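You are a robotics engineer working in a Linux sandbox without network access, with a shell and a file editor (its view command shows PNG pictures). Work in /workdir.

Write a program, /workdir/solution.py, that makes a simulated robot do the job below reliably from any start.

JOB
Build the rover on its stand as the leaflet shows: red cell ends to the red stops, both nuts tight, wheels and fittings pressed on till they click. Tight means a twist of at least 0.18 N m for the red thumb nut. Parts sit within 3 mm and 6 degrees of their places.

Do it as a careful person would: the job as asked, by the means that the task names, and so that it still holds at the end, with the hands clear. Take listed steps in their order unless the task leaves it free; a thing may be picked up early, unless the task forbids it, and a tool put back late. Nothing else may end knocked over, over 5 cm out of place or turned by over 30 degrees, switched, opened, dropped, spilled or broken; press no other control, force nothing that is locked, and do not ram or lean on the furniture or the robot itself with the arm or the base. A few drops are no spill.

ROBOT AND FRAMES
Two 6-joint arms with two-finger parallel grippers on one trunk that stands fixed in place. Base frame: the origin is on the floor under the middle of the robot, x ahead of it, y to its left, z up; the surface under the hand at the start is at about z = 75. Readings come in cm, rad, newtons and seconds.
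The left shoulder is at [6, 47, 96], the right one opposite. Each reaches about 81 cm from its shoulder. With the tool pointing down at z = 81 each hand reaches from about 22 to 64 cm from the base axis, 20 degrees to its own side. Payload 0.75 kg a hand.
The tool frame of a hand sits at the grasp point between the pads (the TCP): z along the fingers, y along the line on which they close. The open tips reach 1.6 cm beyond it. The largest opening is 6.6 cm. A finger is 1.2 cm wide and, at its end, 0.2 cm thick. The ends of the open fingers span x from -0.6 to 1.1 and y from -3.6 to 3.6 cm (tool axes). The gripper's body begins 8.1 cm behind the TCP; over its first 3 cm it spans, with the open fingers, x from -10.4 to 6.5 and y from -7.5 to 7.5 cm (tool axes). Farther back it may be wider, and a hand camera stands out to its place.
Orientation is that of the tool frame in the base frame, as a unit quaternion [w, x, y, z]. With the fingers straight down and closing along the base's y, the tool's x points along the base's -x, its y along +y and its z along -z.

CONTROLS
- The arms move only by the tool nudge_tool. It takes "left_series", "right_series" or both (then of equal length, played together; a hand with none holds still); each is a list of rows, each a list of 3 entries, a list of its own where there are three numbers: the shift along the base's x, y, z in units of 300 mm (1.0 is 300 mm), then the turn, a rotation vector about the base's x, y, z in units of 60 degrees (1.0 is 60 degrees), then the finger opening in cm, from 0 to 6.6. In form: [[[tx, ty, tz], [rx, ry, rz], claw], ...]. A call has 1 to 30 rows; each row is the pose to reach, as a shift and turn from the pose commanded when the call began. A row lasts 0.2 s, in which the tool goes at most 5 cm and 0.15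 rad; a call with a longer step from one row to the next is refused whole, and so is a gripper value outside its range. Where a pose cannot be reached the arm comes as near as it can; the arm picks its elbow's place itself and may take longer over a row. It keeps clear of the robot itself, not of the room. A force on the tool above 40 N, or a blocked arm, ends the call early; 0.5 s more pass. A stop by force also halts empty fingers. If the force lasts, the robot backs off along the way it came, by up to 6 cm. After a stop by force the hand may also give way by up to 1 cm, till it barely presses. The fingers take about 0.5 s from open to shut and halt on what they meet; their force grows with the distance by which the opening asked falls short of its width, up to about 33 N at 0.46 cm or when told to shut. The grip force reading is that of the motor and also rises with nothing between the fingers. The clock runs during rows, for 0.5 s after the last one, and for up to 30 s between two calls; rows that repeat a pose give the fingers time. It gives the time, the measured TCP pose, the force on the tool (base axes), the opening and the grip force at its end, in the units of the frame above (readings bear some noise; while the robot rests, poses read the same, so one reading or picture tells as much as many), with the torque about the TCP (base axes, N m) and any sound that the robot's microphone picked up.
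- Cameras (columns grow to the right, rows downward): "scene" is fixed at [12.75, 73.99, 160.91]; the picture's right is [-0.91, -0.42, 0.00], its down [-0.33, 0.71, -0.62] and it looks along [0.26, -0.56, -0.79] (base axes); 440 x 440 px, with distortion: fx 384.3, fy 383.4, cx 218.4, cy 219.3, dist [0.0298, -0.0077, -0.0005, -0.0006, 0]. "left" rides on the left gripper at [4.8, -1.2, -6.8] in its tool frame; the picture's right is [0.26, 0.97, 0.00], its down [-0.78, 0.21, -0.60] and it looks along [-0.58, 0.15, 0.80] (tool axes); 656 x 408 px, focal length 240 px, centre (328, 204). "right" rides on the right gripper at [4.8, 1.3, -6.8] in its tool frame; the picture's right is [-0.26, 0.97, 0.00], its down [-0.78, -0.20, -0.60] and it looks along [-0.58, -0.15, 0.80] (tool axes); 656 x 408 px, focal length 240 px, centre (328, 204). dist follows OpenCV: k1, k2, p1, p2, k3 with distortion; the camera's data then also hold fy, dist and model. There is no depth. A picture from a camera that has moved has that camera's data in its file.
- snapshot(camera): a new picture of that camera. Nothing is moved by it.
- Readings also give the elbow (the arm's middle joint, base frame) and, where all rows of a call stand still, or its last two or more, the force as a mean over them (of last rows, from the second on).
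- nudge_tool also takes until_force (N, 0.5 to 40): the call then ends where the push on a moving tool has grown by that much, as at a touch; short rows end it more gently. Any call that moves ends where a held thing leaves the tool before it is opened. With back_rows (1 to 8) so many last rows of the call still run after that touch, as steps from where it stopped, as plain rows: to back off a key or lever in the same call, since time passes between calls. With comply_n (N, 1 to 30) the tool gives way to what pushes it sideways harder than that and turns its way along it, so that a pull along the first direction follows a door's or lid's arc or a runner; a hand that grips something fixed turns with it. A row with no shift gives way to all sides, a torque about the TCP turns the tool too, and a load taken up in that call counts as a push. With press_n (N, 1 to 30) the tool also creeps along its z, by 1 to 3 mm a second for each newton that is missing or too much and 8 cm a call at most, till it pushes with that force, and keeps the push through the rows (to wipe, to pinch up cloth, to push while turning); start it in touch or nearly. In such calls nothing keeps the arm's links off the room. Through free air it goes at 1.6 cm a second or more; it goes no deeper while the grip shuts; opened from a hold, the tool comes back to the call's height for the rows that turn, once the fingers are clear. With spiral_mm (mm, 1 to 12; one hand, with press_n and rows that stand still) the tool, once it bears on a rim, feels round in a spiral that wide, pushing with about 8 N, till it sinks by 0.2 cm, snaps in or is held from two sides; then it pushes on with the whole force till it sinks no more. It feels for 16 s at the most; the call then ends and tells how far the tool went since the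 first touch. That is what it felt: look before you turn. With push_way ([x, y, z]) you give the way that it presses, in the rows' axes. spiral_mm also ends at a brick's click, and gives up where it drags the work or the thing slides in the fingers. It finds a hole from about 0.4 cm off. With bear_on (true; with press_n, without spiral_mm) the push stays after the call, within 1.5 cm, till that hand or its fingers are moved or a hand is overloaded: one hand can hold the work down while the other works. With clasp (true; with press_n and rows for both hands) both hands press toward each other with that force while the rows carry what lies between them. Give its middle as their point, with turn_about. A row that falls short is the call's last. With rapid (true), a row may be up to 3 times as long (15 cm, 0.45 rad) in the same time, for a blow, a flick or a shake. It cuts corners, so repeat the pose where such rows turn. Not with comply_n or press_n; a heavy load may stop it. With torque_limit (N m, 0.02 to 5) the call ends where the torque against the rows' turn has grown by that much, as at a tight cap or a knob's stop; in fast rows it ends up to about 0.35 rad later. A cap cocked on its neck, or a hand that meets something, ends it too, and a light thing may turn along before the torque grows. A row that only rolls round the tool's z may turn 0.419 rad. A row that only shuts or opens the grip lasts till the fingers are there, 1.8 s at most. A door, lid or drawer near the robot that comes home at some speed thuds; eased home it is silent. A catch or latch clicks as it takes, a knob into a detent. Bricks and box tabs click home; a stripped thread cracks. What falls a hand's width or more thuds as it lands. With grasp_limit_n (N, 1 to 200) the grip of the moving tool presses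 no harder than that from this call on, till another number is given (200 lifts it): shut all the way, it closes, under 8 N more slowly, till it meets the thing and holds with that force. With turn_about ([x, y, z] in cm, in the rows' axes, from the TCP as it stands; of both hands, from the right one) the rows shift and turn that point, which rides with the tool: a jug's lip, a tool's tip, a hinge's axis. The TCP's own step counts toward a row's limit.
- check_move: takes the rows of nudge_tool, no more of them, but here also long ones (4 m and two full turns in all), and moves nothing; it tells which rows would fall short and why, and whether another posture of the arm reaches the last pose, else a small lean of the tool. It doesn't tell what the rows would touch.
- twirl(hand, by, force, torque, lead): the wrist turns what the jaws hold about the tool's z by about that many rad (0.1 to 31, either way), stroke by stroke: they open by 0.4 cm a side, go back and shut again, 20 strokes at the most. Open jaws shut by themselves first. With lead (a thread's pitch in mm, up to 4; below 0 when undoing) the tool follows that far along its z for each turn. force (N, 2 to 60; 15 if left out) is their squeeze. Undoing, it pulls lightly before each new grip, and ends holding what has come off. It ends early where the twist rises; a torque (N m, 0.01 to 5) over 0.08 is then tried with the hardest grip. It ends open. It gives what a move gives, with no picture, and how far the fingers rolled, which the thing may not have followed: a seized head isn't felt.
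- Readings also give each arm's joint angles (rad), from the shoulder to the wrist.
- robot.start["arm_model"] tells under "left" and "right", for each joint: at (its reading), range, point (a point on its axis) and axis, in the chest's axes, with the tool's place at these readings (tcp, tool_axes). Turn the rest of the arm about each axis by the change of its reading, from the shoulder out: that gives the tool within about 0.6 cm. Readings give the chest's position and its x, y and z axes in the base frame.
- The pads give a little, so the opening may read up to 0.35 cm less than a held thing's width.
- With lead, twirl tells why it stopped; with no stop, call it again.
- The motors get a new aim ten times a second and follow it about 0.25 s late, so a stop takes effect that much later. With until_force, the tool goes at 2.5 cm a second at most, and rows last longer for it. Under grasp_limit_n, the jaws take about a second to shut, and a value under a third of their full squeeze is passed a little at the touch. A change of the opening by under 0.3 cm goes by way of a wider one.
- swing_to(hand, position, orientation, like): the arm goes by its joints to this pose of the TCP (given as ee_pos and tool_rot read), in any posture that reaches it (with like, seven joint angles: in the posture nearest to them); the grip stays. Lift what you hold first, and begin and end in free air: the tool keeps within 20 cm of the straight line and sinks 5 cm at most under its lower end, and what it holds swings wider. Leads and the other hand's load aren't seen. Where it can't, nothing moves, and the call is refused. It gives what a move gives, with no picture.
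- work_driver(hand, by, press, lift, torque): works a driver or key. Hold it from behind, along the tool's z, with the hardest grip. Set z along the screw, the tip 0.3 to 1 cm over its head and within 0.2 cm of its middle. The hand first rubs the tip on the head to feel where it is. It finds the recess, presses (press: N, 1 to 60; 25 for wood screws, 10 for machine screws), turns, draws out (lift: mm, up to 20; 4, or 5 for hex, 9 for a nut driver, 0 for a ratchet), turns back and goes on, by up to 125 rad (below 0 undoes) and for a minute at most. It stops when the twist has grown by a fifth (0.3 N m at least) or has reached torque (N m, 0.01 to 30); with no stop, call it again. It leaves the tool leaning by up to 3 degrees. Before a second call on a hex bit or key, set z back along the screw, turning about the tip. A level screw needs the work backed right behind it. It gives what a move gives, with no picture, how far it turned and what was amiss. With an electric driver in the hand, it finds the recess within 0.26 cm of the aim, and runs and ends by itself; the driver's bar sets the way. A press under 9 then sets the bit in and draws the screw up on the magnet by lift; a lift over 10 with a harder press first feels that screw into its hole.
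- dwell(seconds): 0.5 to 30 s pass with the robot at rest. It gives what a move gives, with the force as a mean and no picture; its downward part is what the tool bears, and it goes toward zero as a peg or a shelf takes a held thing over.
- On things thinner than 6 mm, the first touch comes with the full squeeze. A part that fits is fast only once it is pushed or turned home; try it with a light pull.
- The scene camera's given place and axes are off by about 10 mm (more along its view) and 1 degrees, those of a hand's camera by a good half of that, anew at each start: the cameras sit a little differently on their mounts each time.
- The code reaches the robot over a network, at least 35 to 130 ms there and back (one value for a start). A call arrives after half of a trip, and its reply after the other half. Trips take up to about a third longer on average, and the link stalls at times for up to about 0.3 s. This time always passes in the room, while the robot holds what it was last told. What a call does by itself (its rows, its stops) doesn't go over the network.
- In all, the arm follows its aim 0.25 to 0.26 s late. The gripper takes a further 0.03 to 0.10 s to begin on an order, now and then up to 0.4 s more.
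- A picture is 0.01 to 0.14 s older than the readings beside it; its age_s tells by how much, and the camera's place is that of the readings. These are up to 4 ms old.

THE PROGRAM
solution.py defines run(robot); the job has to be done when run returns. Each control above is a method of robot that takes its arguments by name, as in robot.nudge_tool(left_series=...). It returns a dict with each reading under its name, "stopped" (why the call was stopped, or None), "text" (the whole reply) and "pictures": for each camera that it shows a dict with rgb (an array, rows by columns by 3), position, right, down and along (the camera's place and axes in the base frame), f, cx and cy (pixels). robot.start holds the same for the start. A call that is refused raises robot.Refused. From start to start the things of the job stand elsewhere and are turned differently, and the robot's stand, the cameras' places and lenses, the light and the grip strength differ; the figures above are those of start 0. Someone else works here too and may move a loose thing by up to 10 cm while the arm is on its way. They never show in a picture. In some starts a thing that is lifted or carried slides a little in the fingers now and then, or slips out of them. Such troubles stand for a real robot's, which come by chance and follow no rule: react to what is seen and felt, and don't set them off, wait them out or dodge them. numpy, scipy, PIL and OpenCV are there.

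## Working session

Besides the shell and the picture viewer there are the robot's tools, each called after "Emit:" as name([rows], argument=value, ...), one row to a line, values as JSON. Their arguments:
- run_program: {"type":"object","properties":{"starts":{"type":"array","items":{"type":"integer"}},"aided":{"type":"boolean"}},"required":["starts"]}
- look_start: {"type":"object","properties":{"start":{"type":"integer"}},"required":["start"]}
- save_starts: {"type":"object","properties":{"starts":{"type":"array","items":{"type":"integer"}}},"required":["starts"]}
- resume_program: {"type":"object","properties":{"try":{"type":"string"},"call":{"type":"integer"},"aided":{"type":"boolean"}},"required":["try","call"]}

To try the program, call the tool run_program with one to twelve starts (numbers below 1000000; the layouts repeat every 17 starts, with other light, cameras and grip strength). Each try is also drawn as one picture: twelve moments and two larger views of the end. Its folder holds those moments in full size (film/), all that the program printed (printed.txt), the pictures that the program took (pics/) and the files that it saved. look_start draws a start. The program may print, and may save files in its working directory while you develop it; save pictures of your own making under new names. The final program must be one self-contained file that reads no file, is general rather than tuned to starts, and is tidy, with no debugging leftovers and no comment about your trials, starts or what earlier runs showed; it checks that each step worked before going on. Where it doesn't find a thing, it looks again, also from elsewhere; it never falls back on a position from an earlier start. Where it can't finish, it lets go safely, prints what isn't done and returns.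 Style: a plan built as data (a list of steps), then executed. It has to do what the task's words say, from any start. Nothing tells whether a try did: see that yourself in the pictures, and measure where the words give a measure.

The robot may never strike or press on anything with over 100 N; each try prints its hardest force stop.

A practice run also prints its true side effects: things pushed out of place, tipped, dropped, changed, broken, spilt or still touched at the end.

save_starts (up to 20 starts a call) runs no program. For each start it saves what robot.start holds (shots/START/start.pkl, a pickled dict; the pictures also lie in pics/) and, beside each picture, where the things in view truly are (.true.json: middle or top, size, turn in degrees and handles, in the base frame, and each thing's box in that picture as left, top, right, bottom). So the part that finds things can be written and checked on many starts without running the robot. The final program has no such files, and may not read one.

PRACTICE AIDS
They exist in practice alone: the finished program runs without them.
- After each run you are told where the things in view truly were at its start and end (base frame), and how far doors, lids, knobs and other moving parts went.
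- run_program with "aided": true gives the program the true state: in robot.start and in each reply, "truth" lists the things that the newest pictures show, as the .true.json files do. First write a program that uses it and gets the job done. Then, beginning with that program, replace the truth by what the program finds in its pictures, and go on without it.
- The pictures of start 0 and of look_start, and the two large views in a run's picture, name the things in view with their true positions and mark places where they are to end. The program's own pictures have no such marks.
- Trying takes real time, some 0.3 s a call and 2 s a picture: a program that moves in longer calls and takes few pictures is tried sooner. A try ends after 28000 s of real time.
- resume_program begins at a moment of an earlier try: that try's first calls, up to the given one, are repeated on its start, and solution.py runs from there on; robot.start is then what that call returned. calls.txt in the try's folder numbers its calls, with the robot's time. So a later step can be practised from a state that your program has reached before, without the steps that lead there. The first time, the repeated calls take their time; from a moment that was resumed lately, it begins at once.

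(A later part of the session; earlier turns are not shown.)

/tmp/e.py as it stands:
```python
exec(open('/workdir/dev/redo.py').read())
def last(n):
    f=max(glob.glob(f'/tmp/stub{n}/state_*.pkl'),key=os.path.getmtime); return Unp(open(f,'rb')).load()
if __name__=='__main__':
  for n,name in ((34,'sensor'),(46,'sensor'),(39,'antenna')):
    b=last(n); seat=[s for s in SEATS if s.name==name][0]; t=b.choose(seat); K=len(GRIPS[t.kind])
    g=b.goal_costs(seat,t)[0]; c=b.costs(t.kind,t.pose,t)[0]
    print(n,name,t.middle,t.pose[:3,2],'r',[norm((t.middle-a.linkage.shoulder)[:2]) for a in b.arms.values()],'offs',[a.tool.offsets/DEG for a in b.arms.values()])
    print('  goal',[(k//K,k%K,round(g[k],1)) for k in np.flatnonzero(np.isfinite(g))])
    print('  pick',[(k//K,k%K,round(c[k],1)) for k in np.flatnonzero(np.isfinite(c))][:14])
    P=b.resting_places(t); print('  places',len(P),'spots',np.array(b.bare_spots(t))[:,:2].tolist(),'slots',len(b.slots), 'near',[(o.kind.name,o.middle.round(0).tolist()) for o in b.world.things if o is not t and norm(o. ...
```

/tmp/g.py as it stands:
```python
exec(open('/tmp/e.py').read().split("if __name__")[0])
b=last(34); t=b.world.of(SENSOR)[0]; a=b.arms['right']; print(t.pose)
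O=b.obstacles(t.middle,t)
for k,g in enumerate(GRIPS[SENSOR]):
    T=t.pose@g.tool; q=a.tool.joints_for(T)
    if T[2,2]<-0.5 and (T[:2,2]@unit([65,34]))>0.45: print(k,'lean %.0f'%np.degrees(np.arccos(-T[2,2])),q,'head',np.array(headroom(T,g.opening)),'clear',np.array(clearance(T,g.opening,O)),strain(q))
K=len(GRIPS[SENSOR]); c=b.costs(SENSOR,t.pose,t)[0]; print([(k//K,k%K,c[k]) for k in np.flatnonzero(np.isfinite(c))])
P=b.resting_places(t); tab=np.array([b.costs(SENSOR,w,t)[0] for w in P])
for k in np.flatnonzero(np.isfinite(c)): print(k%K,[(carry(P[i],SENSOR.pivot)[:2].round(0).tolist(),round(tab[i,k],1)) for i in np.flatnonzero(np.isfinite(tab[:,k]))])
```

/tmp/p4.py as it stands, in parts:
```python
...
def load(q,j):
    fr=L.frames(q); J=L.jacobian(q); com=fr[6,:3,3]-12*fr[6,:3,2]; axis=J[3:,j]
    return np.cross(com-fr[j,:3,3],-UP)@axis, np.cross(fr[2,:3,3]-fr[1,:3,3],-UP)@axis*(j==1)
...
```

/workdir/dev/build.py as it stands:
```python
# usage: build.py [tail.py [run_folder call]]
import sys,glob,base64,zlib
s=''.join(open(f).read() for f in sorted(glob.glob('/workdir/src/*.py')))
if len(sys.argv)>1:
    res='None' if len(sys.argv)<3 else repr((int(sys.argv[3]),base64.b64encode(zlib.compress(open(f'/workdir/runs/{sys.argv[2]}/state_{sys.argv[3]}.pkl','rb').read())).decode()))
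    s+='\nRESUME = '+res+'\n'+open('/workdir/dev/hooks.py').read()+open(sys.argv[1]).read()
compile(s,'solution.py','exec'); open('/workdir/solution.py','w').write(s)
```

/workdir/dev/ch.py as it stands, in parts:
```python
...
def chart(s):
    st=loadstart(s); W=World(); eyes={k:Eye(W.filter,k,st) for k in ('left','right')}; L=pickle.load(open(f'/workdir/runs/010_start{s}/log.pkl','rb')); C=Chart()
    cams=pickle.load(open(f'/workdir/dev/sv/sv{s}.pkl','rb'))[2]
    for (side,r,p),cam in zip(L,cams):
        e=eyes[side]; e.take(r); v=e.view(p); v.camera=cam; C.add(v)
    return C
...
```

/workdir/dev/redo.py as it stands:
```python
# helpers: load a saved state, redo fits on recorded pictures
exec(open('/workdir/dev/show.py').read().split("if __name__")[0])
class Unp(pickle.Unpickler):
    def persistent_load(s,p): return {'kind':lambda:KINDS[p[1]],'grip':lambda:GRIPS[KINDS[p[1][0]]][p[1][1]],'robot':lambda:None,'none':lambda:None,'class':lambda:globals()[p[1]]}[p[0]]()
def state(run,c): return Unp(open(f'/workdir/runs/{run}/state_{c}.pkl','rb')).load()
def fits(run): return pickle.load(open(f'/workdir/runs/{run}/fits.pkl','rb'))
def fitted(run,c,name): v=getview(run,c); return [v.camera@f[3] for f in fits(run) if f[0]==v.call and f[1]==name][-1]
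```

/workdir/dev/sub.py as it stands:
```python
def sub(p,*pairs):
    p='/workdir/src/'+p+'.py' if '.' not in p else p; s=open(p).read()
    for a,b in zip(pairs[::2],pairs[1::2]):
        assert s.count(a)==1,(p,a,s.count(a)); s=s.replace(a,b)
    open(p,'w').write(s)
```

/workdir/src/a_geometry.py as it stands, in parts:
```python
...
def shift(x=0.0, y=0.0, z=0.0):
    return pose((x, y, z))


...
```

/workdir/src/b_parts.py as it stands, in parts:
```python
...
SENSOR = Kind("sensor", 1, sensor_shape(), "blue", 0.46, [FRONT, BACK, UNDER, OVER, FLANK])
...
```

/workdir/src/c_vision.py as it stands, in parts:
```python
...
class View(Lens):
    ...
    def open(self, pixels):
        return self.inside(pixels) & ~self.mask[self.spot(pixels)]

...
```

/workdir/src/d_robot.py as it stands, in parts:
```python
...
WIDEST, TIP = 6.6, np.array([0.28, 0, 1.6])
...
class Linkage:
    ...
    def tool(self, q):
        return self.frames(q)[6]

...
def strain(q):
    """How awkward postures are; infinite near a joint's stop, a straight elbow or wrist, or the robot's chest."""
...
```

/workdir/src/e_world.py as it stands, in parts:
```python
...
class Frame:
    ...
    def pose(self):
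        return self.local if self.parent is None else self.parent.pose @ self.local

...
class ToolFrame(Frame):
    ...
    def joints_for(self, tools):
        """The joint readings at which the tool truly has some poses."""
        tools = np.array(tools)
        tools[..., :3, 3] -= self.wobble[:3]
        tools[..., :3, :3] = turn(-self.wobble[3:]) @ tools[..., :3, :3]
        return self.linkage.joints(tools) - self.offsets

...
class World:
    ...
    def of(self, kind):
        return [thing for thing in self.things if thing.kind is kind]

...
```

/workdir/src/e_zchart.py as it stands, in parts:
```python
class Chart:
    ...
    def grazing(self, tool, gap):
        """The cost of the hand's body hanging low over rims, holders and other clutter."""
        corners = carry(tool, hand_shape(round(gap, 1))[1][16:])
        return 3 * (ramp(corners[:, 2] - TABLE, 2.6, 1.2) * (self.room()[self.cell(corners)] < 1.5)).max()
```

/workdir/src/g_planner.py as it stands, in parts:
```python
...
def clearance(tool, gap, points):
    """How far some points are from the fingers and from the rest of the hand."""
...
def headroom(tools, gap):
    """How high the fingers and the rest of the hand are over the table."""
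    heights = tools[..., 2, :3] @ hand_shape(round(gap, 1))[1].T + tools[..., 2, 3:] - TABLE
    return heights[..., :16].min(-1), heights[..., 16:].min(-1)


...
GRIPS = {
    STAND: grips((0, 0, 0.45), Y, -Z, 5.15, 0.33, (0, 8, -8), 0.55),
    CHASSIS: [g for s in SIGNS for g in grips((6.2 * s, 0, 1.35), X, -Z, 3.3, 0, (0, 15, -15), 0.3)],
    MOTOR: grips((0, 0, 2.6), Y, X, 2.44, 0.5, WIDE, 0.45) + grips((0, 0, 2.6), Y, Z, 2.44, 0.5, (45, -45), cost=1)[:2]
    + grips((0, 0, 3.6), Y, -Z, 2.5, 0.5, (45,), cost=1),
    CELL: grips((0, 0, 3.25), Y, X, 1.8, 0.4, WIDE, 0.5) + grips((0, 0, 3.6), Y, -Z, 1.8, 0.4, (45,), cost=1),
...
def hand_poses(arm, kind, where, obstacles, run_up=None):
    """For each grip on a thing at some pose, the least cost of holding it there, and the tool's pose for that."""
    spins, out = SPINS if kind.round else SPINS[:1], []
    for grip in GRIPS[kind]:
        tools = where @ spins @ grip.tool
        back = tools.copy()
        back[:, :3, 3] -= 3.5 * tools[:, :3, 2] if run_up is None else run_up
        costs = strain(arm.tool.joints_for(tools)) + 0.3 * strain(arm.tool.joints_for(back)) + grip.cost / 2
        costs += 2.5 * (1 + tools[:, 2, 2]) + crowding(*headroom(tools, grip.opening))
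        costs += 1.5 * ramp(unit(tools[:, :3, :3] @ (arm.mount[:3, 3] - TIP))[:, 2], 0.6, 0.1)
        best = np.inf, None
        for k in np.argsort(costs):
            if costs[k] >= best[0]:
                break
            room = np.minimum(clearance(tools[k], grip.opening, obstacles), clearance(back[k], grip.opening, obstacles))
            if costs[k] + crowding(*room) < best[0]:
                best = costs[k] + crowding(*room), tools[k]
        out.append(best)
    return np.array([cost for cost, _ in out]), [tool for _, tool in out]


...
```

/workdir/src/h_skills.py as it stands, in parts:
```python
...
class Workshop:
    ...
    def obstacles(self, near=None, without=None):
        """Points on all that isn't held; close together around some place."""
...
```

```bash
cd /workdir; cat src/d_robot.py src/f_arm.py; python /tmp/g.py
```

```text
# ---------------------------------------------------------------- the robot's build

LOWEST = np.array([-3.054, -1.815, 0.035, -3.054, -1.833, -3.054])
HIGHEST = np.array([3.054, 1.222, 3.107, 3.054, 2.199, 3.054])
SPARE = np.array([0.1, 0.025, 0.1, 0.1, 0.1, 0.1])
UPPER_ARM, FOREARM, WRIST = np.array([5.955, 0, 30.0]), 30.0, 19.97
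CRANK = np.arctan2(UPPER_ARM[0], UPPER_ARM[2])
WIDEST, TIP = 6.6, np.array([0.28, 0, 1.6])
DOWN = np.diag([-1.0, 1, -1, 1])


class Linkage:
    """The joints of one arm."""

    def __init__(self, side):
        self.sign = -1 if side == "left" else 1
        self.shoulder = np.array([6, -47.0 * self.sign, 96])

    def frames(self, q):
        """The frames of the six joints and of the tool."""
        s = self.sign
        out = [pose(self.shoulder) @ rot_z(s * q[0])]
        for link in (rot_y(q[1]), pose(UPPER_ARM) @ rot_y(q[2]), shift(z=FOREARM) @ rot_z(s * q[3]),
                     rot_y(q[4]), rot_z(s * q[5]), shift(z=WRIST)):
            out.append(out[-1] @ link)
        return np.array(out)

    def tool(self, q):
        return self.frames(q)[6]

    def jacobian(self, q):
        frames = self.frames(q)
        axes = frames[np.arange(6), :3, [2, 1, 1, 2, 1, 2]] * np.array([self.sign, 1, 1, self.sign, 1, self.sign])[:, None]
        return np.r_[np.cross(axes, frames[6, :3, 3] - frames[:6, :3, 3]).T, axes.T]

    def joints(self, tools):
        """Joint angles for one or many tool poses; the elbow is straight for those out of reach."""
        wrist = tools[..., :3, 3] - WRIST * tools[..., :3, 2] - self.shoulder
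        swing, out, up = np.arctan2(wrist[..., 1], wrist[..., 0]), np.hypot(wrist[..., 0], wrist[..., 1]), wrist[..., 2]
        upper = norm(UPPER_ARM)
        elbow = np.arccos(np.clip((out ** 2 + up ** 2 - upper ** 2 - FOREARM ** 2) / (2 * upper * FOREARM), -1, 1))
        lift = np.arctan2(out, up) - np.arctan2(FOREARM * np.sin(elbow), upper + FOREARM * np.cos(elbow))
        c, s, cp, sp = np.cos(swing), np.sin(swing), np.cos(lift + elbow), np.sin(lift + elbow)
        forearm = np.stack([np.stack(row, -1) for row in ((c * cp, s * cp, -sp), (-s, c, 0 * c), (c * sp, s * sp, cp))], -2)
        hand = forearm @ tools[..., :3, :3]
        return np.stack([self.sign * swing, lift - CRANK, elbow + CRANK,
                         self.sign * np.arctan2(hand[..., 1, 2], hand[..., 0, 2]),
                         np.arccos(np.clip(hand[..., 2, 2], -1, 1)),
                         self.sign * np.arctan2(hand[..., 2, 1], -hand[..., 2, 0])], -1)


def strain(q):
    """How awkward postures are; infinite near a joint's stop, a straight elbow or wrist, or the robot's chest."""
    room = (np.minimum(q - LOWEST, HIGHEST - q) - SPARE).min(-1)
    elbow, wrist = q[..., 2] - CRANK, q[..., 4]
    ahead = np.cos(q[..., 0]) * (norm(UPPER_ARM) * np.sin(q[..., 1] + CRANK) + FOREARM * np.sin(q[..., 1] + q[..., 2]))
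    cost = 2 * ramp(elbow, 0.9, 0.3) ** 2 + 2.5 * ramp(wrist, 0.7, 0.13) ** 4 + ramp(room, 0.3, 0) ** 2 + ramp(ahead, 19, 15.5)
    return np.where((room > 0) & (elbow > 0.3) & (wrist > 0.13) & (ahead > 15.5), cost, np.inf)


def finger(side, gap, zs):
    """The piece of a finger between two heights along the tool."""
    corners = []
    for z in zs:
        back = TIP[2] - z
        corners += [(x, side * (gap / 2 + y), z) for x in (-0.22 - 0.359 * back, 0.79 + 0.193 * back)
                    for y in (0.098 * back, 0.1 + 0.456 * back)]
    return Solid(corners, "black")


def fingers(gap, zs=(TIP[2], -4.6)):
    return [finger(s, gap, zs) for s in SIGNS]


def knuckles(gap):
    return [box((-3.2, 2.5), (s * (gap / 2 + 0.4), s * (gap / 2 + 3.1)), (-8.1, -4.4), "black") for s in SIGNS]


# Crossbar, counterpart of the camera, camera and wrist.
HAND_BODY = [box((-3.2, 3.0), (-7.5, 7.5), (-12, -8.1), "black"), box((-10.4, -3), (-2.4, 2.4), (-13.3, -8.1), "black"),
             box((3, 6.5), (-2.7, 2.7), (-10, -5.4), "black"), box((-4, 4), (-4, 4), (-23, -12), "black")]


# ---------------------------------------------------------------- moving an arm

class Trouble(Exception):
    """Something didn't go as planned; the step may be tried anew."""


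class Arm(Eye):
    """Moves by joint readings. Friction leaves each joint behind its command, so the rows lead by that much."""

    PLAY = np.array([4.6, 3.0, 6.8, 2.0, 2.2, 4.5]) / 1000
    PLAY_PER_CM = np.array([0, 0.17, 0, 0, 0, 0]) / 1000
    SAG = np.array([0, 19.0, 8.4, 0.5, 2.0, -1.3]) / 1000
    SCATTER = np.array([2.0, 2.0, 3.0, 2.5, 3.0, 3.0]) / 1000
    STIFFNESS = np.array([170, 190, 175, 50, 50, 15.0])

    def __init__(self, robot, estimator, side):
        self.robot = robot
        super().__init__(estimator, side, robot.start)
        self.claw, self.held, self.grip, self.heard = WIDEST, None, None, ""
        self.sag = self.SAG.copy()
        self.lose_command()

    @property
    def joints(self):
        return self.tool.joints

    @property
    def pose(self):
        return self.tool.pose

    def take(self, reply):
        super().take(reply)
        self.force, self.torque = (np.array(reply[self.side + name]) for name in ("_contact_force", "_torque"))

    def lose_command(self):
        """Guesses the commanded joints after a call that left them unknown."""
        self.command, self.sag_doubt = self.joints - self.sag, np.full(6, 0.012 ** 2)

    def call(self, control, **arguments):
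        reply = getattr(self.robot, control)(**arguments)
        self.take(reply)
        self.heard += " " + str(reply.get("heard") or "")
        return reply

    def send(self, commands, **options):
        """Leads the commanded joints through some postures; tells why the arm stopped early, if it did."""
        tools = [self.linkage.tool(self.command)]
        for command in commands:
            tools += list(between(tools[-1], self.linkage.tool(command), 4.9, 0.147))
        while len(tools) > 1:
            rows = []
            for tool in tools[1:31]:
                step = step_between(tools[0], tool)
                if norm(step[3:]) > 2.8:
                    break
                rows.append([(step[:3] / 30).tolist(), (step[3:] * 3 / PI).tolist(), float(self.claw)])
            reply = self.call("nudge_tool", **{self.side + "_series": rows}, **options)
            stopped = reply["stopped"] or next((key for key in reply if "out of reach" in key), None)
            if stopped:
                self.lose_command()
                return stopped
            tools = tools[len(rows):]
        self.command = commands[-1]
        return None

    def play(self, posture):
        tool = self.linkage.tool(posture)
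        return self.PLAY + self.PLAY_PER_CM * norm((tool[:3, 3] - 12 * tool[:3, 2] - self.linkage.shoulder)[:2])

    def follow(self, path, push=None, **options):
        """Goes through postures, one a row. With push (N for each row, base axes) it is taken to end in touch."""
        lead, last, commands, before = np.zeros(6), self.joints, [], self.joints
        for k, posture in enumerate(path):
            moving = np.abs(posture - last) > 0.0009
            lead, last = np.where(moving, np.sign(posture - last), lead), np.where(moving, posture, last)
            extra = 0 if push is None else self.linkage.jacobian(posture)[:3].T @ push[k] / 100 / self.STIFFNESS
            commands.append(posture - self.sag + lead * self.play(posture) + extra)
        stopped = self.send(commands + commands[-1:], **options)
        self.sag_doubt = self.sag_doubt + (0.02 * np.abs(self.joints - before).max()) ** 2 + 0.0009 ** 2
        if not stopped and push is None:
            off = self.joints - path[-1]
            off += (lead == 0) * np.sign(off) * self.play(path[-1])
            gain = ((lead != 0) | (np.abs(self.joints - before) > 0.004)) / (1 + self.SCATTER ** 2 / self.sag_doubt)
            self.sag = np.clip(self.sag + gain * off, self.SAG - 0.05, self.SAG + 0.05)
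            self.sag_doubt = (1 - gain) * self.sag_doubt
        return stopped

    def postures(self, tools):
        path = self.tool.joints_for(tools)
        if (path < LOWEST).any() or (path > HIGHEST).any() or (path[:, 2] + self.tool.offsets[2] < CRANK + 0.05).any() \
                or np.abs(np.diff(np.r_[[self.joints], path], axis=0)).max() > 1:
            raise Trouble("a pose is out of reach")
        return path

    def line(self, *targets, stride=1.5):
        """Goes straight to poses through free air."""
        tools = [self.pose]
        for target in targets:
            tools += list(between(tools[-1], target, stride, 0.1))
        self.free(self.postures(tools[1:]))

    def free(self, path):
        stopped = self.follow(path)
        if stopped:
            raise Trouble(f"the {self.side} arm stopped: {stopped}")

    def bear(self, target):
        """Goes straight and slowly to a pose where it may touch something."""
        path = self.postures(between(self.pose, target, 0.3, 0.05))
        stopped = self.follow(path, np.zeros((len(path), 3)))
        if stopped:
            raise Trouble(f"the {self.side} arm stopped: {stopped}")

    def miss(self, target, point=TIP):
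        return carry(target, point) - carry(self.pose, point)

    def settle(self, target, tolerance, along=None, point=TIP):
        """Corrects the pose till a point of the hand is near its aim; along one direction it may be farther off."""
        for attempt in range(12):
            miss = self.miss(target, point)
            if along is not None:
                miss -= 0.7 * along * (miss @ along)
            if norm(miss) < tolerance * (1 + attempt / 12) and norm(step_between(self.pose, target)[3:]) < 0.7 * DEG:
                return
            self.line(target)

    def jaws(self, opening, **options):
        self.claw = float(np.clip(opening, 0, WIDEST))
        self.send([self.command], **options)

    def relax(self):
        """Takes the command back to where the arm is, so that it no longer pushes."""
        self.send([self.joints - self.sag])

    def snapshot(self):
        return self.view(self.robot.snapshot(camera=self.side)["pictures"][self.side])
[[  0.    -0.76   0.65  69.68]
 [  0.     0.65   0.76 -14.19]
 [ -1.     0.     0.    75.85]
 [  0.     0.     0.     1.  ]]
30 lean 33 [ 0.41  1.4   0.2   0.29  1.04 -0.51] head [0.81 3.54] clear [2.  2.5] inf
31 lean 33 [0.41 1.41 0.2  0.29 1.04 2.63] head [0.82 3.36] clear [2.   1.99] inf
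32 lean 42 [ 0.39  1.36  0.36  0.44  0.81 -0.65] head [0.78 2.13] clear [2.   1.68] inf
33 lean 42 [0.39 1.31 0.47 0.47 0.76 2.45] head [0.79 1.13] clear [2.   1.68] inf
34 lean 51 [ 0.37  1.22  0.72  0.83  0.53 -1.05] head [0.77 0.7 ] clear [2.   1.68] inf
35 lean 51 [0.37 1.21 0.76 0.86 0.51 2.05] head [ 0.78 -1.08] clear [2.   1.43] inf
58 lean 42 [ 0.49  1.28  0.52 -0.08  0.63  0.14] head [0.67 2.03] clear [2.   1.65] inf
59 lean 42 [ 0.49  1.25  0.59 -0.08  0.58 -2.99] head [0.68 1.04] clear [ 2.   -1.61] inf
62 lean 51 [ 0.5   1.18  0.81 -0.2   0.3   0.27] head [0.67 0.7 ] clear [2.   1.23] 1.9881073395734195
63 lean 51 [ 0.5   1.17  0.84 -0.22  0.27 -2.85] head [ 0.68 -1.04] clear [ 2.   -2.09] 2.0008304993517934
66 lean 42 [ 0.32  1.43  0.2   0.66  1.14 -1.12] head [0.68 2.02] clear [2.  2.5] inf
67 lean 42 [0.32 1.44 0.2  0.67 1.14 2.01] head [0.69 1.02] clear [2.  2.5] inf
70 lean 51 [ 0.29  1.47  0.2   0.84  1.08 -1.24] head [0.68 0.68] clear [2.  2.5] inf
71 lean 51 [0.29 1.48 0.2  0.84 1.08 1.89] head [ 0.69 -1.06] clear [2.  2.5] inf
[]
```

```bash
cd /workdir; cat > /tmp/g2.py <<'EOF'
exec(open('/tmp/e.py').read().split("if __name__")[0])
b=last(34); t=b.world.of(SENSOR)[0]; a=b.arms['right']
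O=b.obstacles(t.middle,t)
g=GRIPS[SENSOR][62]; T=t.pose@g.tool
for back in (0,1,2,3.5,5,7):
    B=T@shift(z=-back); q=a.tool.joints_for(B); print(back,q,strain(q),clearance(B,g.opening,O),headroom(B,g.opening))
print(hand_poses(a,SENSOR,t.pose,O)[0][62], b.world.chart.grazing(T,WIDEST), b.shunned[SENSOR].sum())
EOF
python /tmp/g2.py; cat src/e_zchart.py
```

```text
0 [ 0.5   1.18  0.81 -0.2   0.3   0.27] 1.9881073395734195 (np.float64(2.0), np.float64(1.227675576189636)) (np.float64(0.6702910486505544), np.float64(0.6982054558969679))
1 [ 0.5   1.13  0.89 -0.23  0.26  0.3 ] 1.6834202425219746 (np.float64(2.0), np.float64(1.246197480710645)) (np.float64(1.3046039584176583), np.float64(1.3325183656640718))
2 [ 0.5   1.08  0.97 -0.26  0.24  0.33] 1.5621437483163148 (np.float64(2.0), np.float64(0.7905863704401135)) (np.float64(1.9389168681847622), np.float64(1.9668312754311756))
3.5 [ 0.5   1.01  1.07 -0.32  0.2   0.39] 1.6172305654392836 (np.float64(2.0), np.float64(0.05367929454634357)) (np.float64(2.890386232835425), np.float64(2.9183006400818385))
5 [ 0.5   0.95  1.16 -0.38  0.17  0.46] 1.8449144015341576 (np.float64(2.0), np.float64(0.05367929454634357)) (np.float64(3.841855597486088), np.float64(3.8697700047325014))
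7 [ 0.5   0.88  1.27 -0.49  0.15  0.56] 2.232331018652679 (np.float64(2.0), np.float64(0.05367929454634801)) (np.float64(5.110481417020296), np.float64(5.138395824266709))
inf 3.0 0.0


class Chart:
    """The table from above, in cells of 1 cm: where it is bare, and where the leaflet's easel stands."""

    CELLS = np.stack(np.meshgrid(np.arange(*AREA[0]), np.arange(*AREA[1]), TABLE, indexing="ij"), -1)[:, :, 0]

    def __init__(self):
        self.bare, self.paper = np.zeros(self.CELLS.shape[:2], bool), np.zeros(self.CELLS.shape[:2])
        self.easel = np.zeros((0, 3))

    def cell(self, points):
        at = np.rint(points[..., :2] - self.CELLS[0, 0, :2]).astype(int).clip(0, np.array(self.bare.shape) - 1)
        return at[..., 0], at[..., 1]

    def add(self, view):
        pixels, offsets = view.project(self.CELLS), self.CELLS - view.camera[:3, 3]
        spots, distance = view.spot(pixels), np.linalg.norm(offsets, axis=2)
        seen = view.open(pixels) & (offsets @ view.camera[:3, 2] > 3)
        colours = view.soft[spots]
        pale = (colours.min(2) > 0.75 * colours.max(2)) & (colours.max(2) > 70)
        calm = cv2.blur(view.edges[0].max(0), (5, 5))[spots] < 0.12
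        self.bare |= seen & pale & calm & (distance < 42)
        warmth = (colours[..., 0] - colours[..., 1]) / (colours.max(2) + 20)
        self.paper += seen * (ramp(warmth, 0.01, 0.04) * (2 - calm) - pale * calm) * ramp(distance, 70, 30)

    def find_easel(self):
        """Puts points on the sheet whose foot has paper behind it and none before or beside it."""
        paper, best = np.tanh(self.paper), (-np.inf, None)
        along, across = (a.ravel() for a in np.meshgrid(np.arange(-23.5, 24), np.arange(-3.5, 5)))
        inside = np.where((np.abs(along) < 20.5) & (across > 0), 1, -1)
        feet = self.CELLS[(self.CELLS[..., 0] > 58) & (np.abs(self.CELLS[..., 1] - 20) < 25)]
        for yaw in np.arange(-28, 29, 2) * DEG:
            scores = paper[self.cell(feet[:, None] + carry(rot_z(yaw), np.c_[across, along, 0 * along]))] @ inside
            best = max(best, (scores.max(), pose(feet[scores.argmax()]) @ rot_z(yaw)), key=lambda entry: entry[0])
        self.easel = carry(best[1], [(0.25 * z - 1, y, z) for z in range(32) for y in range(-22, 23)])

    def room(self):
        """For each cell, how far it is to the nearest one that isn't bare."""
        return cv2.distanceTransform(np.pad(self.bare, 1).astype(np.uint8), cv2.DIST_L2, 5)[1:-1, 1:-1]

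    def grazing(self, tool, gap):
        """The cost of the hand's body hanging low over rims, holders and other clutter."""
        corners = carry(tool, hand_shape(round(gap, 1))[1][16:])
        return 3 * (ramp(corners[:, 2] - TABLE, 2.6, 1.2) * (self.room()[self.cell(corners)] < 1.5)).max()
```

```bash
cd /workdir; cat > /tmp/p.py <<'EOF'
exec(open('dev/sub.py').read())
sub('g_planner', '''            room = np.minimum(clearance(tools[k], grip.opening, obstacles), clearance(back[k], grip.opening, obstacles))
''', '''            room = np.minimum(clearance(tools[k], grip.opening, obstacles), clearance(back[k], grip.opening, obstacles))
            if run_up is None and 0 < room[0] and room[1] <= 0.4:
                steeper = tools[k], tools[k] @ shift(z=-2), shift(z=2) @ back[k]
                room = np.min([clearance(tool, grip.opening, obstacles) for tool in steeper], 0)
''')
EOF
python /tmp/p.py; python dev/build.py dev/t6.py 029_start34 22; python /tmp/g.py | tail -3; cat dev/t6.py; (time timeout 550 python dev/stub.py 34 | tail -5)
```

```text
71 lean 51 [0.29 1.48 0.2  0.84 1.08 1.89] head [ 0.69 -1.06] clear [2.  2.5] inf
[(np.int64(1), np.int64(62), np.float64(13.82866645763274))]
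62 [([43.0, 0.0], np.float64(8.7)), ([43.0, 0.0], np.float64(9.1)), ([43.0, 0.0], np.float64(9.4)), ([43.0, 0.0], np.float64(8.7)), ([43.0, 0.0], np.float64(11.8)), ([48.0, 0.0], np.float64(8.7)), ([48.0, 0.0], np.float64(9.8)), ([48.0, 0.0], np.float64(10.8)), ([43.0, -9.0], np.float64(8.6)), ([43.0, -9.0], np.float64(8.7)), ([43.0, -9.0], np.float64(9.5)), ([48.0, -9.0], np.float64(8.7)), ([48.0, -9.0], np.float64(8.6)), ([48.0, -9.0], np.float64(10.0)), ([48.0, -9.0], np.float64(9.9)), ([43.0, -19.0], np.float64(5.8)), ([43.0, -19.0], np.float64(11.1)), ([43.0, -19.0], np.float64(9.5)), ([48.0, -19.0], np.float64(8.6)), ([48.0, -19.0], np.float64(9.0)), ([30.0, 12.0], np.float64(9.3)), ([30.0, 12.0], np.float64(10.7))]
def run(robot):
    b = begin(robot); DEV['quiet'] = False
    try:
        b.parts['stand'] = b.world.of(STAND)[0]
        t = b.world.of(SENSOR)[0]; K = len(GRIPS[SENSOR])
        b.fetch(t, np.r_[np.zeros(K), np.full(K, 12)], True); save_state(b)
        t = b.world.of(ANTENNA)[0]; K = len(GRIPS[ANTENNA])
        arm = b.fetch(t, np.where(np.arange(2 * K) == 2 * K - 1, 0, np.inf)); save_state(b)
        arm = b.hand_over(arm, np.tile([g.cost if g is not OFFER else np.inf for g in GRIPS[ANTENNA]], 2))
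        b.check_hold(arm); say(arm.held.local @ arm.grip.tool); save_state(b); print('reached', DEV['calls'])
    except Exception:
        say(traceback.format_exc()[-1500:]); print('CRASH', traceback.format_exc()[-200:])
    finish()
    return costs + self.shunned[kind], tools
           ~~~~~~^~~~~~~~~~~~~~~~~~~~
ValueError: operands could not be broadcast together with shapes (144,) (164,) 

34 sim 0s pics 0 cpu 0s
real	0m0.925s
user	0m1.437s
sys	0m0.037s
```

```bash
cd /workdir; cat dev/hooks.py; cat dev/t1.py; cat dev/build.py; grep -n "shunned" dev/*.py
```

```text
# ================= development hooks =================
import pickle, sys, os, time, traceback, base64, zlib
np.set_printoptions(precision=2, suppress=True, linewidth=200)
DEV = dict(calls=0, log=open('log.txt', 'w'), pics=[], t0=time.time(), time=0)
def say(*a):
    print('[%d %.0fs]' % (DEV['calls'], DEV['time']), *a, file=DEV['log'], flush=True)
class Spy:
    def __init__(s, r): s.r = r; s.start = r.start; s.Refused = r.Refused
    def __getattr__(s, k):
        def call(**kw):
            out = getattr(s.r, k)(**kw); DEV['calls'] += 1; DEV['time'] = out.get('time_s', DEV['time']); DEV['reply'] = out
            extra = [l for l in out['text'].splitlines() if not l.startswith(('time_s', 'left_', 'right_', 'chest', 'left joints allow', 'right joints allow', 'Picture', 'picture'))][:4] if k != 'snapshot' or out.get('heard') else []
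            if out.get('stopped') or extra: say('   !', k, out.get('stopped'), extra)
            with open('replies.pkl', 'ab') as f: pickle.dump((DEV['calls'], k, kw, {a: b for a, b in out.items() if a != 'pictures'}), f)
            return out
        return call
def wrap_method(cls, name, after):
    old = getattr(cls, name)
    def new(self, *a, **k):
        out = old(self, *a, **k); after(self, out, *a, **k); return out
    setattr(cls, name, new)
_obs = World.observe
def observe(self, eye, view, thing, *a, **k):
    before = inv(eye.pose) @ thing.pose; self.last = None; out = _obs(self, eye, view, thing, *a, **k)
    if self.last is not None:
        d = step_between(before, inv(eye.pose) @ thing.pose); f, q, share = self.last
        DEV['pics'].append((DEV['calls'], thing.kind.name, out, inv(view.camera) @ f.pose, eye.side))
        if not DEV.get('quiet'): say('  see', thing.kind.name, out, 'q%.2f sh%.2f n%d' % (q, share, f.count), 'd', d[:3], (d[3:] / DEG).round(1))
    return out
World.observe = observe
def _snap(self, view):
    with open('views.pkl', 'ab') as f: pickle.dump((DEV['calls'], self.side, cv2.imencode('.png', view.rgb.clip(0, 255).astype(np.uint8))[1], view.camera, self.pose, self.gap), f)
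wrap_method(Arm, 'snapshot', _snap)
wrap_method(Arm, 'jaws', lambda s, o, *a, **k: say('  jaws', s.side, a, 'gap', s.gap))
def _settle(s, o, target, tol, along=None, point=TIP): say('  settled', s.miss(target, point), (step_between(s.pose, target)[3:] / DEG).round(1), 'F', s.force)
wrap_method(Arm, 'settle', _settle)
wrap_method(Workshop, 'route', lambda s, o, t, *g: say('route', t.kind.name, t.middle, o[0].side, 'grip', GRIPS[t.kind].index(o[1]), 'lean %.0f' % np.degrees(np.arccos(-o[2][2, 2])), 'relay', None if o[3] is None else o[3][:3, 3]))
wrap_method(Workshop, 'relocate', lambda s, o, a, v, t: say('relocate', t.kind.name, o, t.middle))
class Pickler(pickle.Pickler):
    def persistent_id(s, o):
        if isinstance(o, Kind): return ('kind', o.name)
        if isinstance(o, Grip): return ('grip', [(k.name, G.index(o)) for k, G in GRIPS.items() if o in G][0])
        if isinstance(o, (Spy, View)): return ('robot' if isinstance(o, Spy) else 'none', 0)
        if isinstance(o, type) and globals().get(o.__name__) is o and o.__module__ == Kind.__module__: return ('class', o.__name__)
class Unpickler(pickle.Unpickler):
    def persistent_load(s, p):
        kinds = {k.name: k for k in globals().values() if isinstance(k, Kind)}
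        return {'kind': lambda: kinds[p[1]], 'grip': lambda: GRIPS[kinds[p[1][0]]][p[1][1]], 'robot': lambda: DEV.get('robot'), 'none': lambda: None, 'class': lambda: globals()[p[1]]}[p[0]]()
def save_state(b, tag=''):
    b.world.last = None
    with open('state_%d.pkl' % DEV['calls'], 'wb') as f: Pickler(f).dump(b)
    say('STATE', tag)
def begin(robot):
    DEV['robot'] = Spy(robot)
    if RESUME is None: return Builder(DEV['robot'])
    import io
    DEV['calls'] = RESUME[0]
    b = Unpickler(io.BytesIO(zlib.decompress(base64.b64decode(RESUME[1])))).load()
    return b
def finish():
    pickle.dump(DEV['pics'], open('fits.pkl', 'wb')); say('END real %.0fs' % (time.time() - DEV['t0']))
def things(b):
    say('things', '; '.join('%s %.1f %s' % (t.kind.name, t.credit, t.middle.round(1)) for t in b.world.things))
def rel(b, seat, thing):
    where, way = b.goal(seat); now = nearest_spin(thing.pose, where) if thing.kind.round else thing.pose
    base = b.parts[seat.base].pose; d = step_between(inv(base) @ where, inv(base) @ now)
    return 'off seat %s %s' % (base[:3, :3].T @ (thing.middle - carry(where, thing.kind.middle)), (d[3:] / DEG).round(1))
def _bear(s, o, target, *a, **k): say('  bore', s.miss(target), (step_between(s.pose, target)[3:] / DEG).round(1), 'F', s.force, 'gap', s.gap)
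wrap_method(Arm, 'bear', _bear)
wrap_method(Builder, 'misfit', lambda s, o, seat, thing: say('  misfit %.2f %.2f %.1f' % (o[0], o[1], o[2] / DEG), rel(s, seat, thing)))
wrap_method(Builder, 'enter', lambda s, o, arm, seat, peck, end: say('enter', peck, o))
wrap_method(Builder, 'roll', lambda s, o, arm, axis, hold, a, b, push=None: say('  roll %.0f twist %.2f' % ((b - a) / DEG, arm.torque[2]), (inv(axis) @ arm.pose @ inv(hold))[:3, 3]))
wrap_method(Builder, 'press_home', lambda s, o, *a: say('press_home', o))
wrap_method(Builder, 'burden', lambda s, o, st: say('burden %.1f' % o, st[:2, 3], '%.0f' % (heading(st) / DEG)))
wrap_method(Builder, 'rehearse', lambda s, o, st: say('  rehearse', '; '.join('%s g%.1f h%.1f' % (t.kind.name, c.min(), h) for t, (c, h) in o.items() if c.min() > 3 or h > 1)))
wrap_method(Builder, 'draw', lambda s, o, st, step: say('drawn', step_between(st.pose, step), step_between(s.stand_was, nearest_spin(st.pose, s.stand_was))[:3], '%.0f' % (wrap(2 * (heading(st.pose) - heading(s.stand_was))) / 2 / DEG)))
wrap_method(Builder, 'seated', lambda s, o, arm, seat, t: say('SEATED', seat.name, o, rel(s, seat, t)))
def attempt(builder, name, action, arguments):
    try:
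        action(builder, *arguments); return True
    except (Trouble, builder.robot.Refused) as trouble:
        say('TROUBLE', name, trouble, ' < '.join(f.name for f in traceback.extract_tb(trouble.__traceback__)[:0:-1] if f.name != 'new')); print('[%d] %s: %s' % (DEV['calls'], name, str(trouble)[:70]))
        DEV['troubles'] = DEV.get('troubles', 0) + 1
        if DEV['troubles'] > 14: raise RuntimeError('too many troubles')
        return False
def run(robot):
    b = begin(robot)
    try:
        for b.step in range(getattr(b, 'step', 0), len(PLAN)):
            step = PLAN[b.step]; save_state(b, step[0]); DEV['quiet'] = b.step == 0
            if not carry_out(b, step): print('FAILED', step[0]); break
            if b.step == 0: things(b)
        else: print('BUILT')
        carry_out(b, ("park", Builder.park, []))
    except Exception:
        say(traceback.format_exc()[-1500:]); print('CRASH', traceback.format_exc()[-200:])
    finish()
# usage: build.py [tail.py [run_folder call]]
import sys,glob,base64,zlib
s=''.join(open(f).read() for f in sorted(glob.glob('/workdir/src/*.py')))
if len(sys.argv)>1:
    res='None' if len(sys.argv)<3 else repr((int(sys.argv[3]),base64.b64encode(zlib.compress(open(f'/workdir/runs/{sys.argv[2]}/state_{sys.argv[3]}.pkl','rb').read())).decode()))
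    s+='\nRESUME = '+res+'\n'+open('/workdir/dev/hooks.py').read()+open(sys.argv[1]).read()
compile(s,'solution.py','exec'); open('/workdir/solution.py','w').write(s)
```

```bash
cd /workdir; cat dev/stub.py; cat dev/lg.sh
```

```text
# kinematic stand-in with perfect sight, for catching slips in the code and the planning
import runpy,sys,os,pickle,numpy as np,time
D='/tmp/stub'+sys.argv[1]*sys.argv[1].isdigit(); os.makedirs(D,exist_ok=True); os.chdir(D)
G={'__name__':'sol'}; exec(compile(open('/workdir/solution.py').read(),'solution.py','exec'),G); globals().update({k:v for k,v in G.items() if k[:2]!='__'})
class Robot:
    class Refused(Exception): pass
    def __init__(s,n):
        s.start=pickle.load(open(f'/workdir/shots/{n}/start.pkl','rb')); s.r={k:v for k,v in s.start.items()}; s.r['text']=''; s.r['stopped']=None; s.n=0; s.rows=0; s.pics=0
        s.T={k:Linkage(k).tool(np.delete(s.r[k+'_joint angles'],2)) for k in ('left','right')}
    def nudge_tool(s,**kw):
        for side in s.T:
            rows=kw.get(side+'_series')
            if not rows: continue
            assert len(rows)<=30; last=s.T[side]
            for p,w,c in rows:
                T=moved(s.T[side],np.r_[np.array(p)*30,np.array(w)*PI/3]); d=step_between(last,T); assert norm(d[:3])<=5 and (norm(d[3:])<=.15 or norm(d[:3])<1e-6 and norm(d[3:])<.419),d; last=T
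            s.T[side]=T; q=Linkage(side).joints(T); s.r[side+'_joint angles']=list(np.insert(q,2,0)); s.r[side+'_ee_pos']=list(T[:3,3])
            s.r[side+'_finger_gap']=c if c>0 else s.width
            s.r['time_s']+=len(rows)*.2+.6
        return dict(s.r)
    def snapshot(s,camera): s.pics+=1; return dict(s.r)
    def __getattr__(s,k): return lambda **kw: dict(s.r)
Arm.PLAY=Arm.PLAY_PER_CM=np.zeros(6); Arm.SAG=np.zeros(6); Arm.STIFFNESS=np.ones(6)*1e9
class V: pass
_e=exposure; G['exposure']=lambda v,*a:(0,0,0) if isinstance(v,V) else _e(v,*a); Workshop.linked=lambda s:True
def snap(s): s.robot.snapshot(camera=s.side); return V()
Arm.snapshot=snap; Eye.calibrate=lambda s,v:1; World.observe=lambda *a,**k:True; World.check_ends=lambda *a:None; World.discover=lambda *a:None
_take=Workshop.take
def take(s,thing,arm,grip,tool): R.width=grip.width-.1; return _take(s,thing,arm,grip,tool)
Workshop.take=take
_roll=Builder.roll; twist=[0]
def roll(s,arm,axis,hold,a,b,push=None):
    _roll(s,arm,axis,hold,a,b,push); twist[0]+=(a-b) if push else 0; arm.torque=np.array([0,0,.3 if twist[0]>37 else .05])
Builder.roll=roll
_screw=Builder.screw
def screw(s,*a): twist[0]=0; return _screw(s,*a)
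Builder.screw=screw
_bear=Builder.press_home
def ph(s,arm,seat): arm.heard+=' snap'; return True
Builder.press_home=ph; Chart.add=lambda *a:None; Eye.aim=lambda *a:None
def survey(s):
    import glob
    F=sorted(glob.glob(f'/workdir/runs/*_start{n}/state_*.pkl'),key=lambda f:(-int(f.split('/')[3][:3]),int(f.split('_')[-1][:-4])))
    if n>33:
        old=Unpickler(open([f for f in F if not f.endswith('_0.pkl')][0],'rb')).load(); s.world.chart=old.world.chart
        L=[(t.kind.name,t.pose,t.credit) for t in old.world.things]
        for k in s.arms: s.arms[k].tool.offsets=old.arms[k].tool.offsets; s.arms[k].tool.adjust(np.zeros(12))
    else: s.world.chart.__dict__.update(pickle.load(open(f'/workdir/dev/sv/chart{n}.pkl','rb'))); L=pickle.load(open(f'/workdir/dev/sv/sv{n}.pkl','rb'))[0]
    for name,where,credit in L:
        k=[k for k in KIT if k.name==name][0]; t=Thing(s.world.filter,k); t.local=where; t.credit=credit; s.world.things.append(t)
    for k in KIT:
        for t in sorted(s.world.of(k),key=lambda t:-t.credit)[k.count:]: s.world.things.remove(t)
PLAN[0]=(PLAN[0][0],survey,[])
PLAN[:]=[(a,getattr(Builder,f.__name__,f) if f is not survey else f,c) for a,f,c in PLAN]
for n in map(int,sys.argv[1:]):
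    R=Robot(n if n<34 else 17+n%17); t=time.time(); G['run'](R); print(n,'sim %.0fs pics %d cpu %.0fs'%(R.r['time_s'],R.pics,time.time()-t))
#!/bin/bash
# condensed log of a run
grep -v 'settled\|see .* True\|jaws\|bore\|roll\|misfit\|enter.*True\|STATE\|SEATED.*True\|press_home True\|  rehearse\|things' $(ls /workdir/runs/$1/log.txt /tmp/$1/log.txt 2>/dev/null) | cut -c1-${2:-200}
```

```bash
cd /workdir; python - <<'EOF'
s=open('dev/hooks.py').read()
s=s.replace("RESUME[1])))).load()\n","RESUME[1])))).load()\n    b.shunned = {k: v if len(v) == 2 * len(GRIPS[k]) else np.zeros(2 * len(GRIPS[k])) for k, v in b.shunned.items()}\n")
open('dev/hooks.py','w').write(s)
EOF
python dev/build.py dev/t1.py; (time timeout 550 python dev/stub.py 34 | tail -5); dev/lg.sh stub34 | head -40; python dev/build.py dev/t6.py 029_start34 22
```

```text
BUILT
34 sim 1131s pics 213 cpu 100s
[0 0s] burden 22.7 [53.53 13.7 ] 18
[0 0s] burden 16.4 [53.53 13.7 ] -162
[0 0s] burden 2.1 [50.25 16.  ] -2
[0 0s] burden 6.1 [50.25 16.  ] 178
[0 0s] burden 2.1 [49.55 14.05] -2
[0 0s] burden 5.2 [49.55 14.05] 178
[0 0s] burden 2.2 [51.84 17.33] -2
[0 0s] burden 6.4 [51.84 17.33] 178
[0 0s] route board [39.45 14.08 76.08] left grip 0 lean 1 relay [29.  82.  75.2]
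[15 25s] route stand [53.53 13.7  76.79] left grip 5 lean 8 relay None
[39 51s] drawn [ 0. -0. -0. -0. -0.  0.] [-3.28  2.3   0.  ] -20
[39 51s] route chassis [47.26 56.69 77.05] left grip 6 lean 1 relay None
[65 81s] route motor [42.96 -0.43 76.69] left grip 1 lean 12 relay None
[94 113s] route motor [48.29 -0.43 76.78] left grip 4 lean 22 relay None
[121 136s] route motor [43.01 -9.61 76.66] left grip 5 lean 27 relay None
[150 168s] route motor [48.34 -9.59 76.8 ] left grip 9 lean 38 relay None
[178 196s] route cell [ 43.01 -18.6   76.43] right grip 1 lean 9 relay [42.97 -2.92 76.35]
[194 222s] route cell [42.96  0.33 76.15] left grip 0 lean 18 relay None
[220 251s] route cell [ 48.43 -18.61  76.35] right grip 1 lean 9 relay [42.97 -2.92 76.35]
[236 277s] route cell [42.96  0.33 76.15] left grip 0 lean 18 relay None
[263 310s] route bumper [33.03 56.13 76.43] left grip 5 lean 13 relay None
[286 337s] route deck [49.75 39.98 77.57] left grip 11 lean 1 relay None
[312 367s] route nut [28.86 31.51 75.65] left grip 0 lean 1 relay None
[420 576s] route nut [30.64 19.84 75.74] left grip 0 lean 0 relay None
[529 783s] route sensor [ 70.72 -12.98  75.79] right grip 62 lean 51 relay [ 44.09 -20.46  76.19]
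[544 807s] route sensor [ 43.29 -19.08  75.93] right grip 46 lean 0 relay [44.87 -9.93 76.19]
[558 825s] route sensor [43.49 -9.13 75.93] left grip 28 lean 38 relay None
[583 860s] route board [28.99 82.02 76.1 ] left grip 0 lean 0 relay None
[603 885s] route antenna [ 35.23 -20.68  79.95] right grip 22 lean 55 relay None
[614 903s] route antenna [35.98  0.01 94.35] left grip 13 lean 42 relay None
[638 930s] route lidar [38.52 23.49 76.92] left grip 9 lean 31 relay None
[660 949s] route wheel [55.27  1.02 78.55] left grip 1 lean 38 relay None
[685 976s] route wheel [55.26 -5.68 78.57] right grip 2 lean 28 relay [42.96  2.63 78.38]
[700 998s] route wheel [42.96  0.93 78.18] left grip 30 lean 18 relay None
[728 1028s] route wheel [ 55.29 -12.34  78.62] right grip 1 lean 19 relay [42.97 -1.98 78.38]
[745 1058s] route wheel [42.96 -0.27 78.18] left grip 11 lean 22 relay None
[770 1087s] route wheel [ 55.32 -19.01  78.56] right grip 10 lean 22 relay None
[802 1131s] END real 100s
real	1m41.008s
user	2m1.510s
sys	0m0.098s
```

Emit:
resume_program(try="029_start34", call=22)

```text
start 34: the program ran to its end; ended at 112 s after 40 calls; force stops 0; side effects: rover aerial is still touched; picture: runs/030_start34/film.png
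truly, at the start (base frame, cm): build stand middle [53.2, 13.3, 76.8], turned -72.0 degrees; orange chassis middle [47.2, 56.1, 77.4], turned -87.0 degrees; blue deck middle [49.5, 39.5, 77.7], turned 96.0 degrees; gear motor middle [48.1, -0.7, 76.6], turned -173.0 degrees; gear motor middle [48.1, -9.9, 76.6], turned -173.0 degrees; gear motor middle [42.7, -0.7, 76.6], turned -173.0 degrees; gear motor middle [42.7, -9.9, 76.6], turned -173.0 degrees; teal cell middle [48.1, -18.9, 76.3], turned -161.0 degrees; teal cell middle [42.7, -18.9, 76.3], turned -161.0 degrees; rover wheel middle [55.1, 0.8, 78.4], turned -104.0 degrees; rover wheel middle [55.1, -5.9, 78.4], turned -104.0 degrees; rover wheel middle [55.1, -12.6, 78.4], turned -104.0 degrees; rover wheel middle [55.1, -19.3, 78.4], turned -104.0 degrees; red thumb nut middle [28.7, 31.0, 75.8], turned 156.0 degrees; red thumb nut middle [30.5, 19.4, 75.8], turned 34.0 degrees; white bumper middle [32.8, 55.4, 76.7], turned -87.0 degrees
truly, at the end (base frame, cm): build stand middle [53.2, 13.3, 76.8], turned -72.0 degrees; orange chassis middle [47.2, 56.1, 77.4], turned -87.0 degrees; blue deck middle [49.5, 39.5, 77.7], turned 96.0 degrees; gear motor middle [48.1, -0.7, 76.6], turned -170.0 degrees; gear motor middle [48.1, -9.9, 76.6], turned -170.0 degrees; gear motor middle [42.7, -0.7, 76.6], turned -170.0 degrees; gear motor middle [42.7, -9.9, 76.6], turned -170.0 degrees; teal cell middle [48.1, -18.9, 76.3], turned -159.0 degrees; teal cell middle [42.7, -18.9, 76.3], turned -159.0 degrees; rover wheel middle [55.1, 0.8, 78.4], turned -104.0 degrees; rover wheel middle [55.1, -5.9, 78.4], turned -104.0 degrees; rover wheel middle [55.1, -12.6, 78.4], turned -104.0 degrees; rover wheel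 middle [55.1, -19.3, 78.4], turned -104.0 degrees; red thumb nut middle [28.7, 31.0, 75.8], turned 156.0 degrees; red thumb nut middle [30.5, 19.4, 75.8], turned 34.0 degrees; white bumper middle [32.8, 55.4, 76.7], turned -87.0 degrees
reached 62
```

```bash
cd /workdir; cut -c1-170 runs/030_start34/log.txt; python dev/build.py dev/t1.py
```

```text
[22 0s] route sensor [ 70.72 -12.98  75.79] right grip 62 lean 51 relay [31.07 10.14 75.94]
[24 60s]   see sensor True q0.87 sh1.00 n128 d [-0.2  -0.13  0.01] [0.2 0.1 0.1]
[26 62s]   see sensor True q1.06 sh1.00 n167 d [-0.05 -0.03 -0.05] [ 0.3 -0.1 -0.1]
[27 63s]   settled [-0.05 -0.05  0.11] [-0.  -0.1 -0.2] F [-3.8 -3.5  2. ]
[30 66s]   settled [ 0.02 -0.05  0.08] [-0.1  0.3 -0.2] F [ 6.7  3.6 -2.8]
[31 68s]   jaws right (0,) gap 4.82
[34 74s]   see sensor True q0.99 sh1.00 n198 d [-0.07 -0.23  0.04] [-6.7 -0.6 -5.5]
[36 78s]   bore [-0.16 -0.06 -0.13] [-0.1 -0.1  0.5] F [0.4 0.  1.1] gap 4.79
[37 79s]   jaws right (6.1000000000000005,) gap 6.08
[38 80s] STATE 
[38 80s] route antenna [ 35.3  -20.67  79.9 ] right grip 22 lean 54 relay None
[40 84s]   see antenna True q0.97 sh1.00 n82 d [-0.16  0.01 -0.02] [-1.8 -0.1 -1.5]
[42 86s]   see antenna True q0.81 sh0.99 n93 d [-0.01  0.03 -0.04] [-0.7 -0.  -0.5]
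[43 87s]   settled [-0.03 -0.04  0.02] [ 0.  -0.1 -0. ] F [ 2.   0.9 -0.5]
[45 89s]   settled [ 0.01 -0.04  0.11] [-0.  -0.4  0. ] F [ 2.3  1.3 -2.3]
[46 90s]   jaws right (0,) gap 0.61
[47 92s] STATE 
[49 95s]   see antenna True q0.97 sh0.88 n82 d [ 0.04  0.04 -0.14] [-5.2  1.4 -3. ]
[49 95s] route antenna [35.72 -0.04 94.46] left grip 10 lean 44 relay None
[51 100s]   see antenna True q0.91 sh0.99 n53 d [-0.2   0.36 -0.3 ] [ 0.1 -0.5 -0.7]
[53 102s]   see antenna True q1.09 sh0.99 n29 d [ 0.01 -0.03 -0.19] [-0.8  0.   0.9]
[55 104s]   settled [0.03 0.04 0.07] [-0.  -0.1 -0. ] F [ 0.6 -0.2 -1.2]
[58 108s]   settled [0.09 0.05 0.12] [-0.  -0.1  0.3] F [-3.   3.5 -0.5]
[59 109s]   jaws left (0,) gap 1.1
[60 110s]   jaws right (3,) gap 2.97
[62 112s]   see antenna True q1.09 sh1.00 n75 d [ 0.18  0.04 -0.14] [ 6.3  0.2 -7.7]
[62 112s] [[ 0.2  -0.67 -0.71  1.29]
 [ 0.66 -0.44  0.61 -0.92]
 [-0.72 -0.59  0.35  0.7 ]
 [ 0.    0.    0.    1.  ]]
[62 112s] STATE 
[62 112s] END real 85s
```

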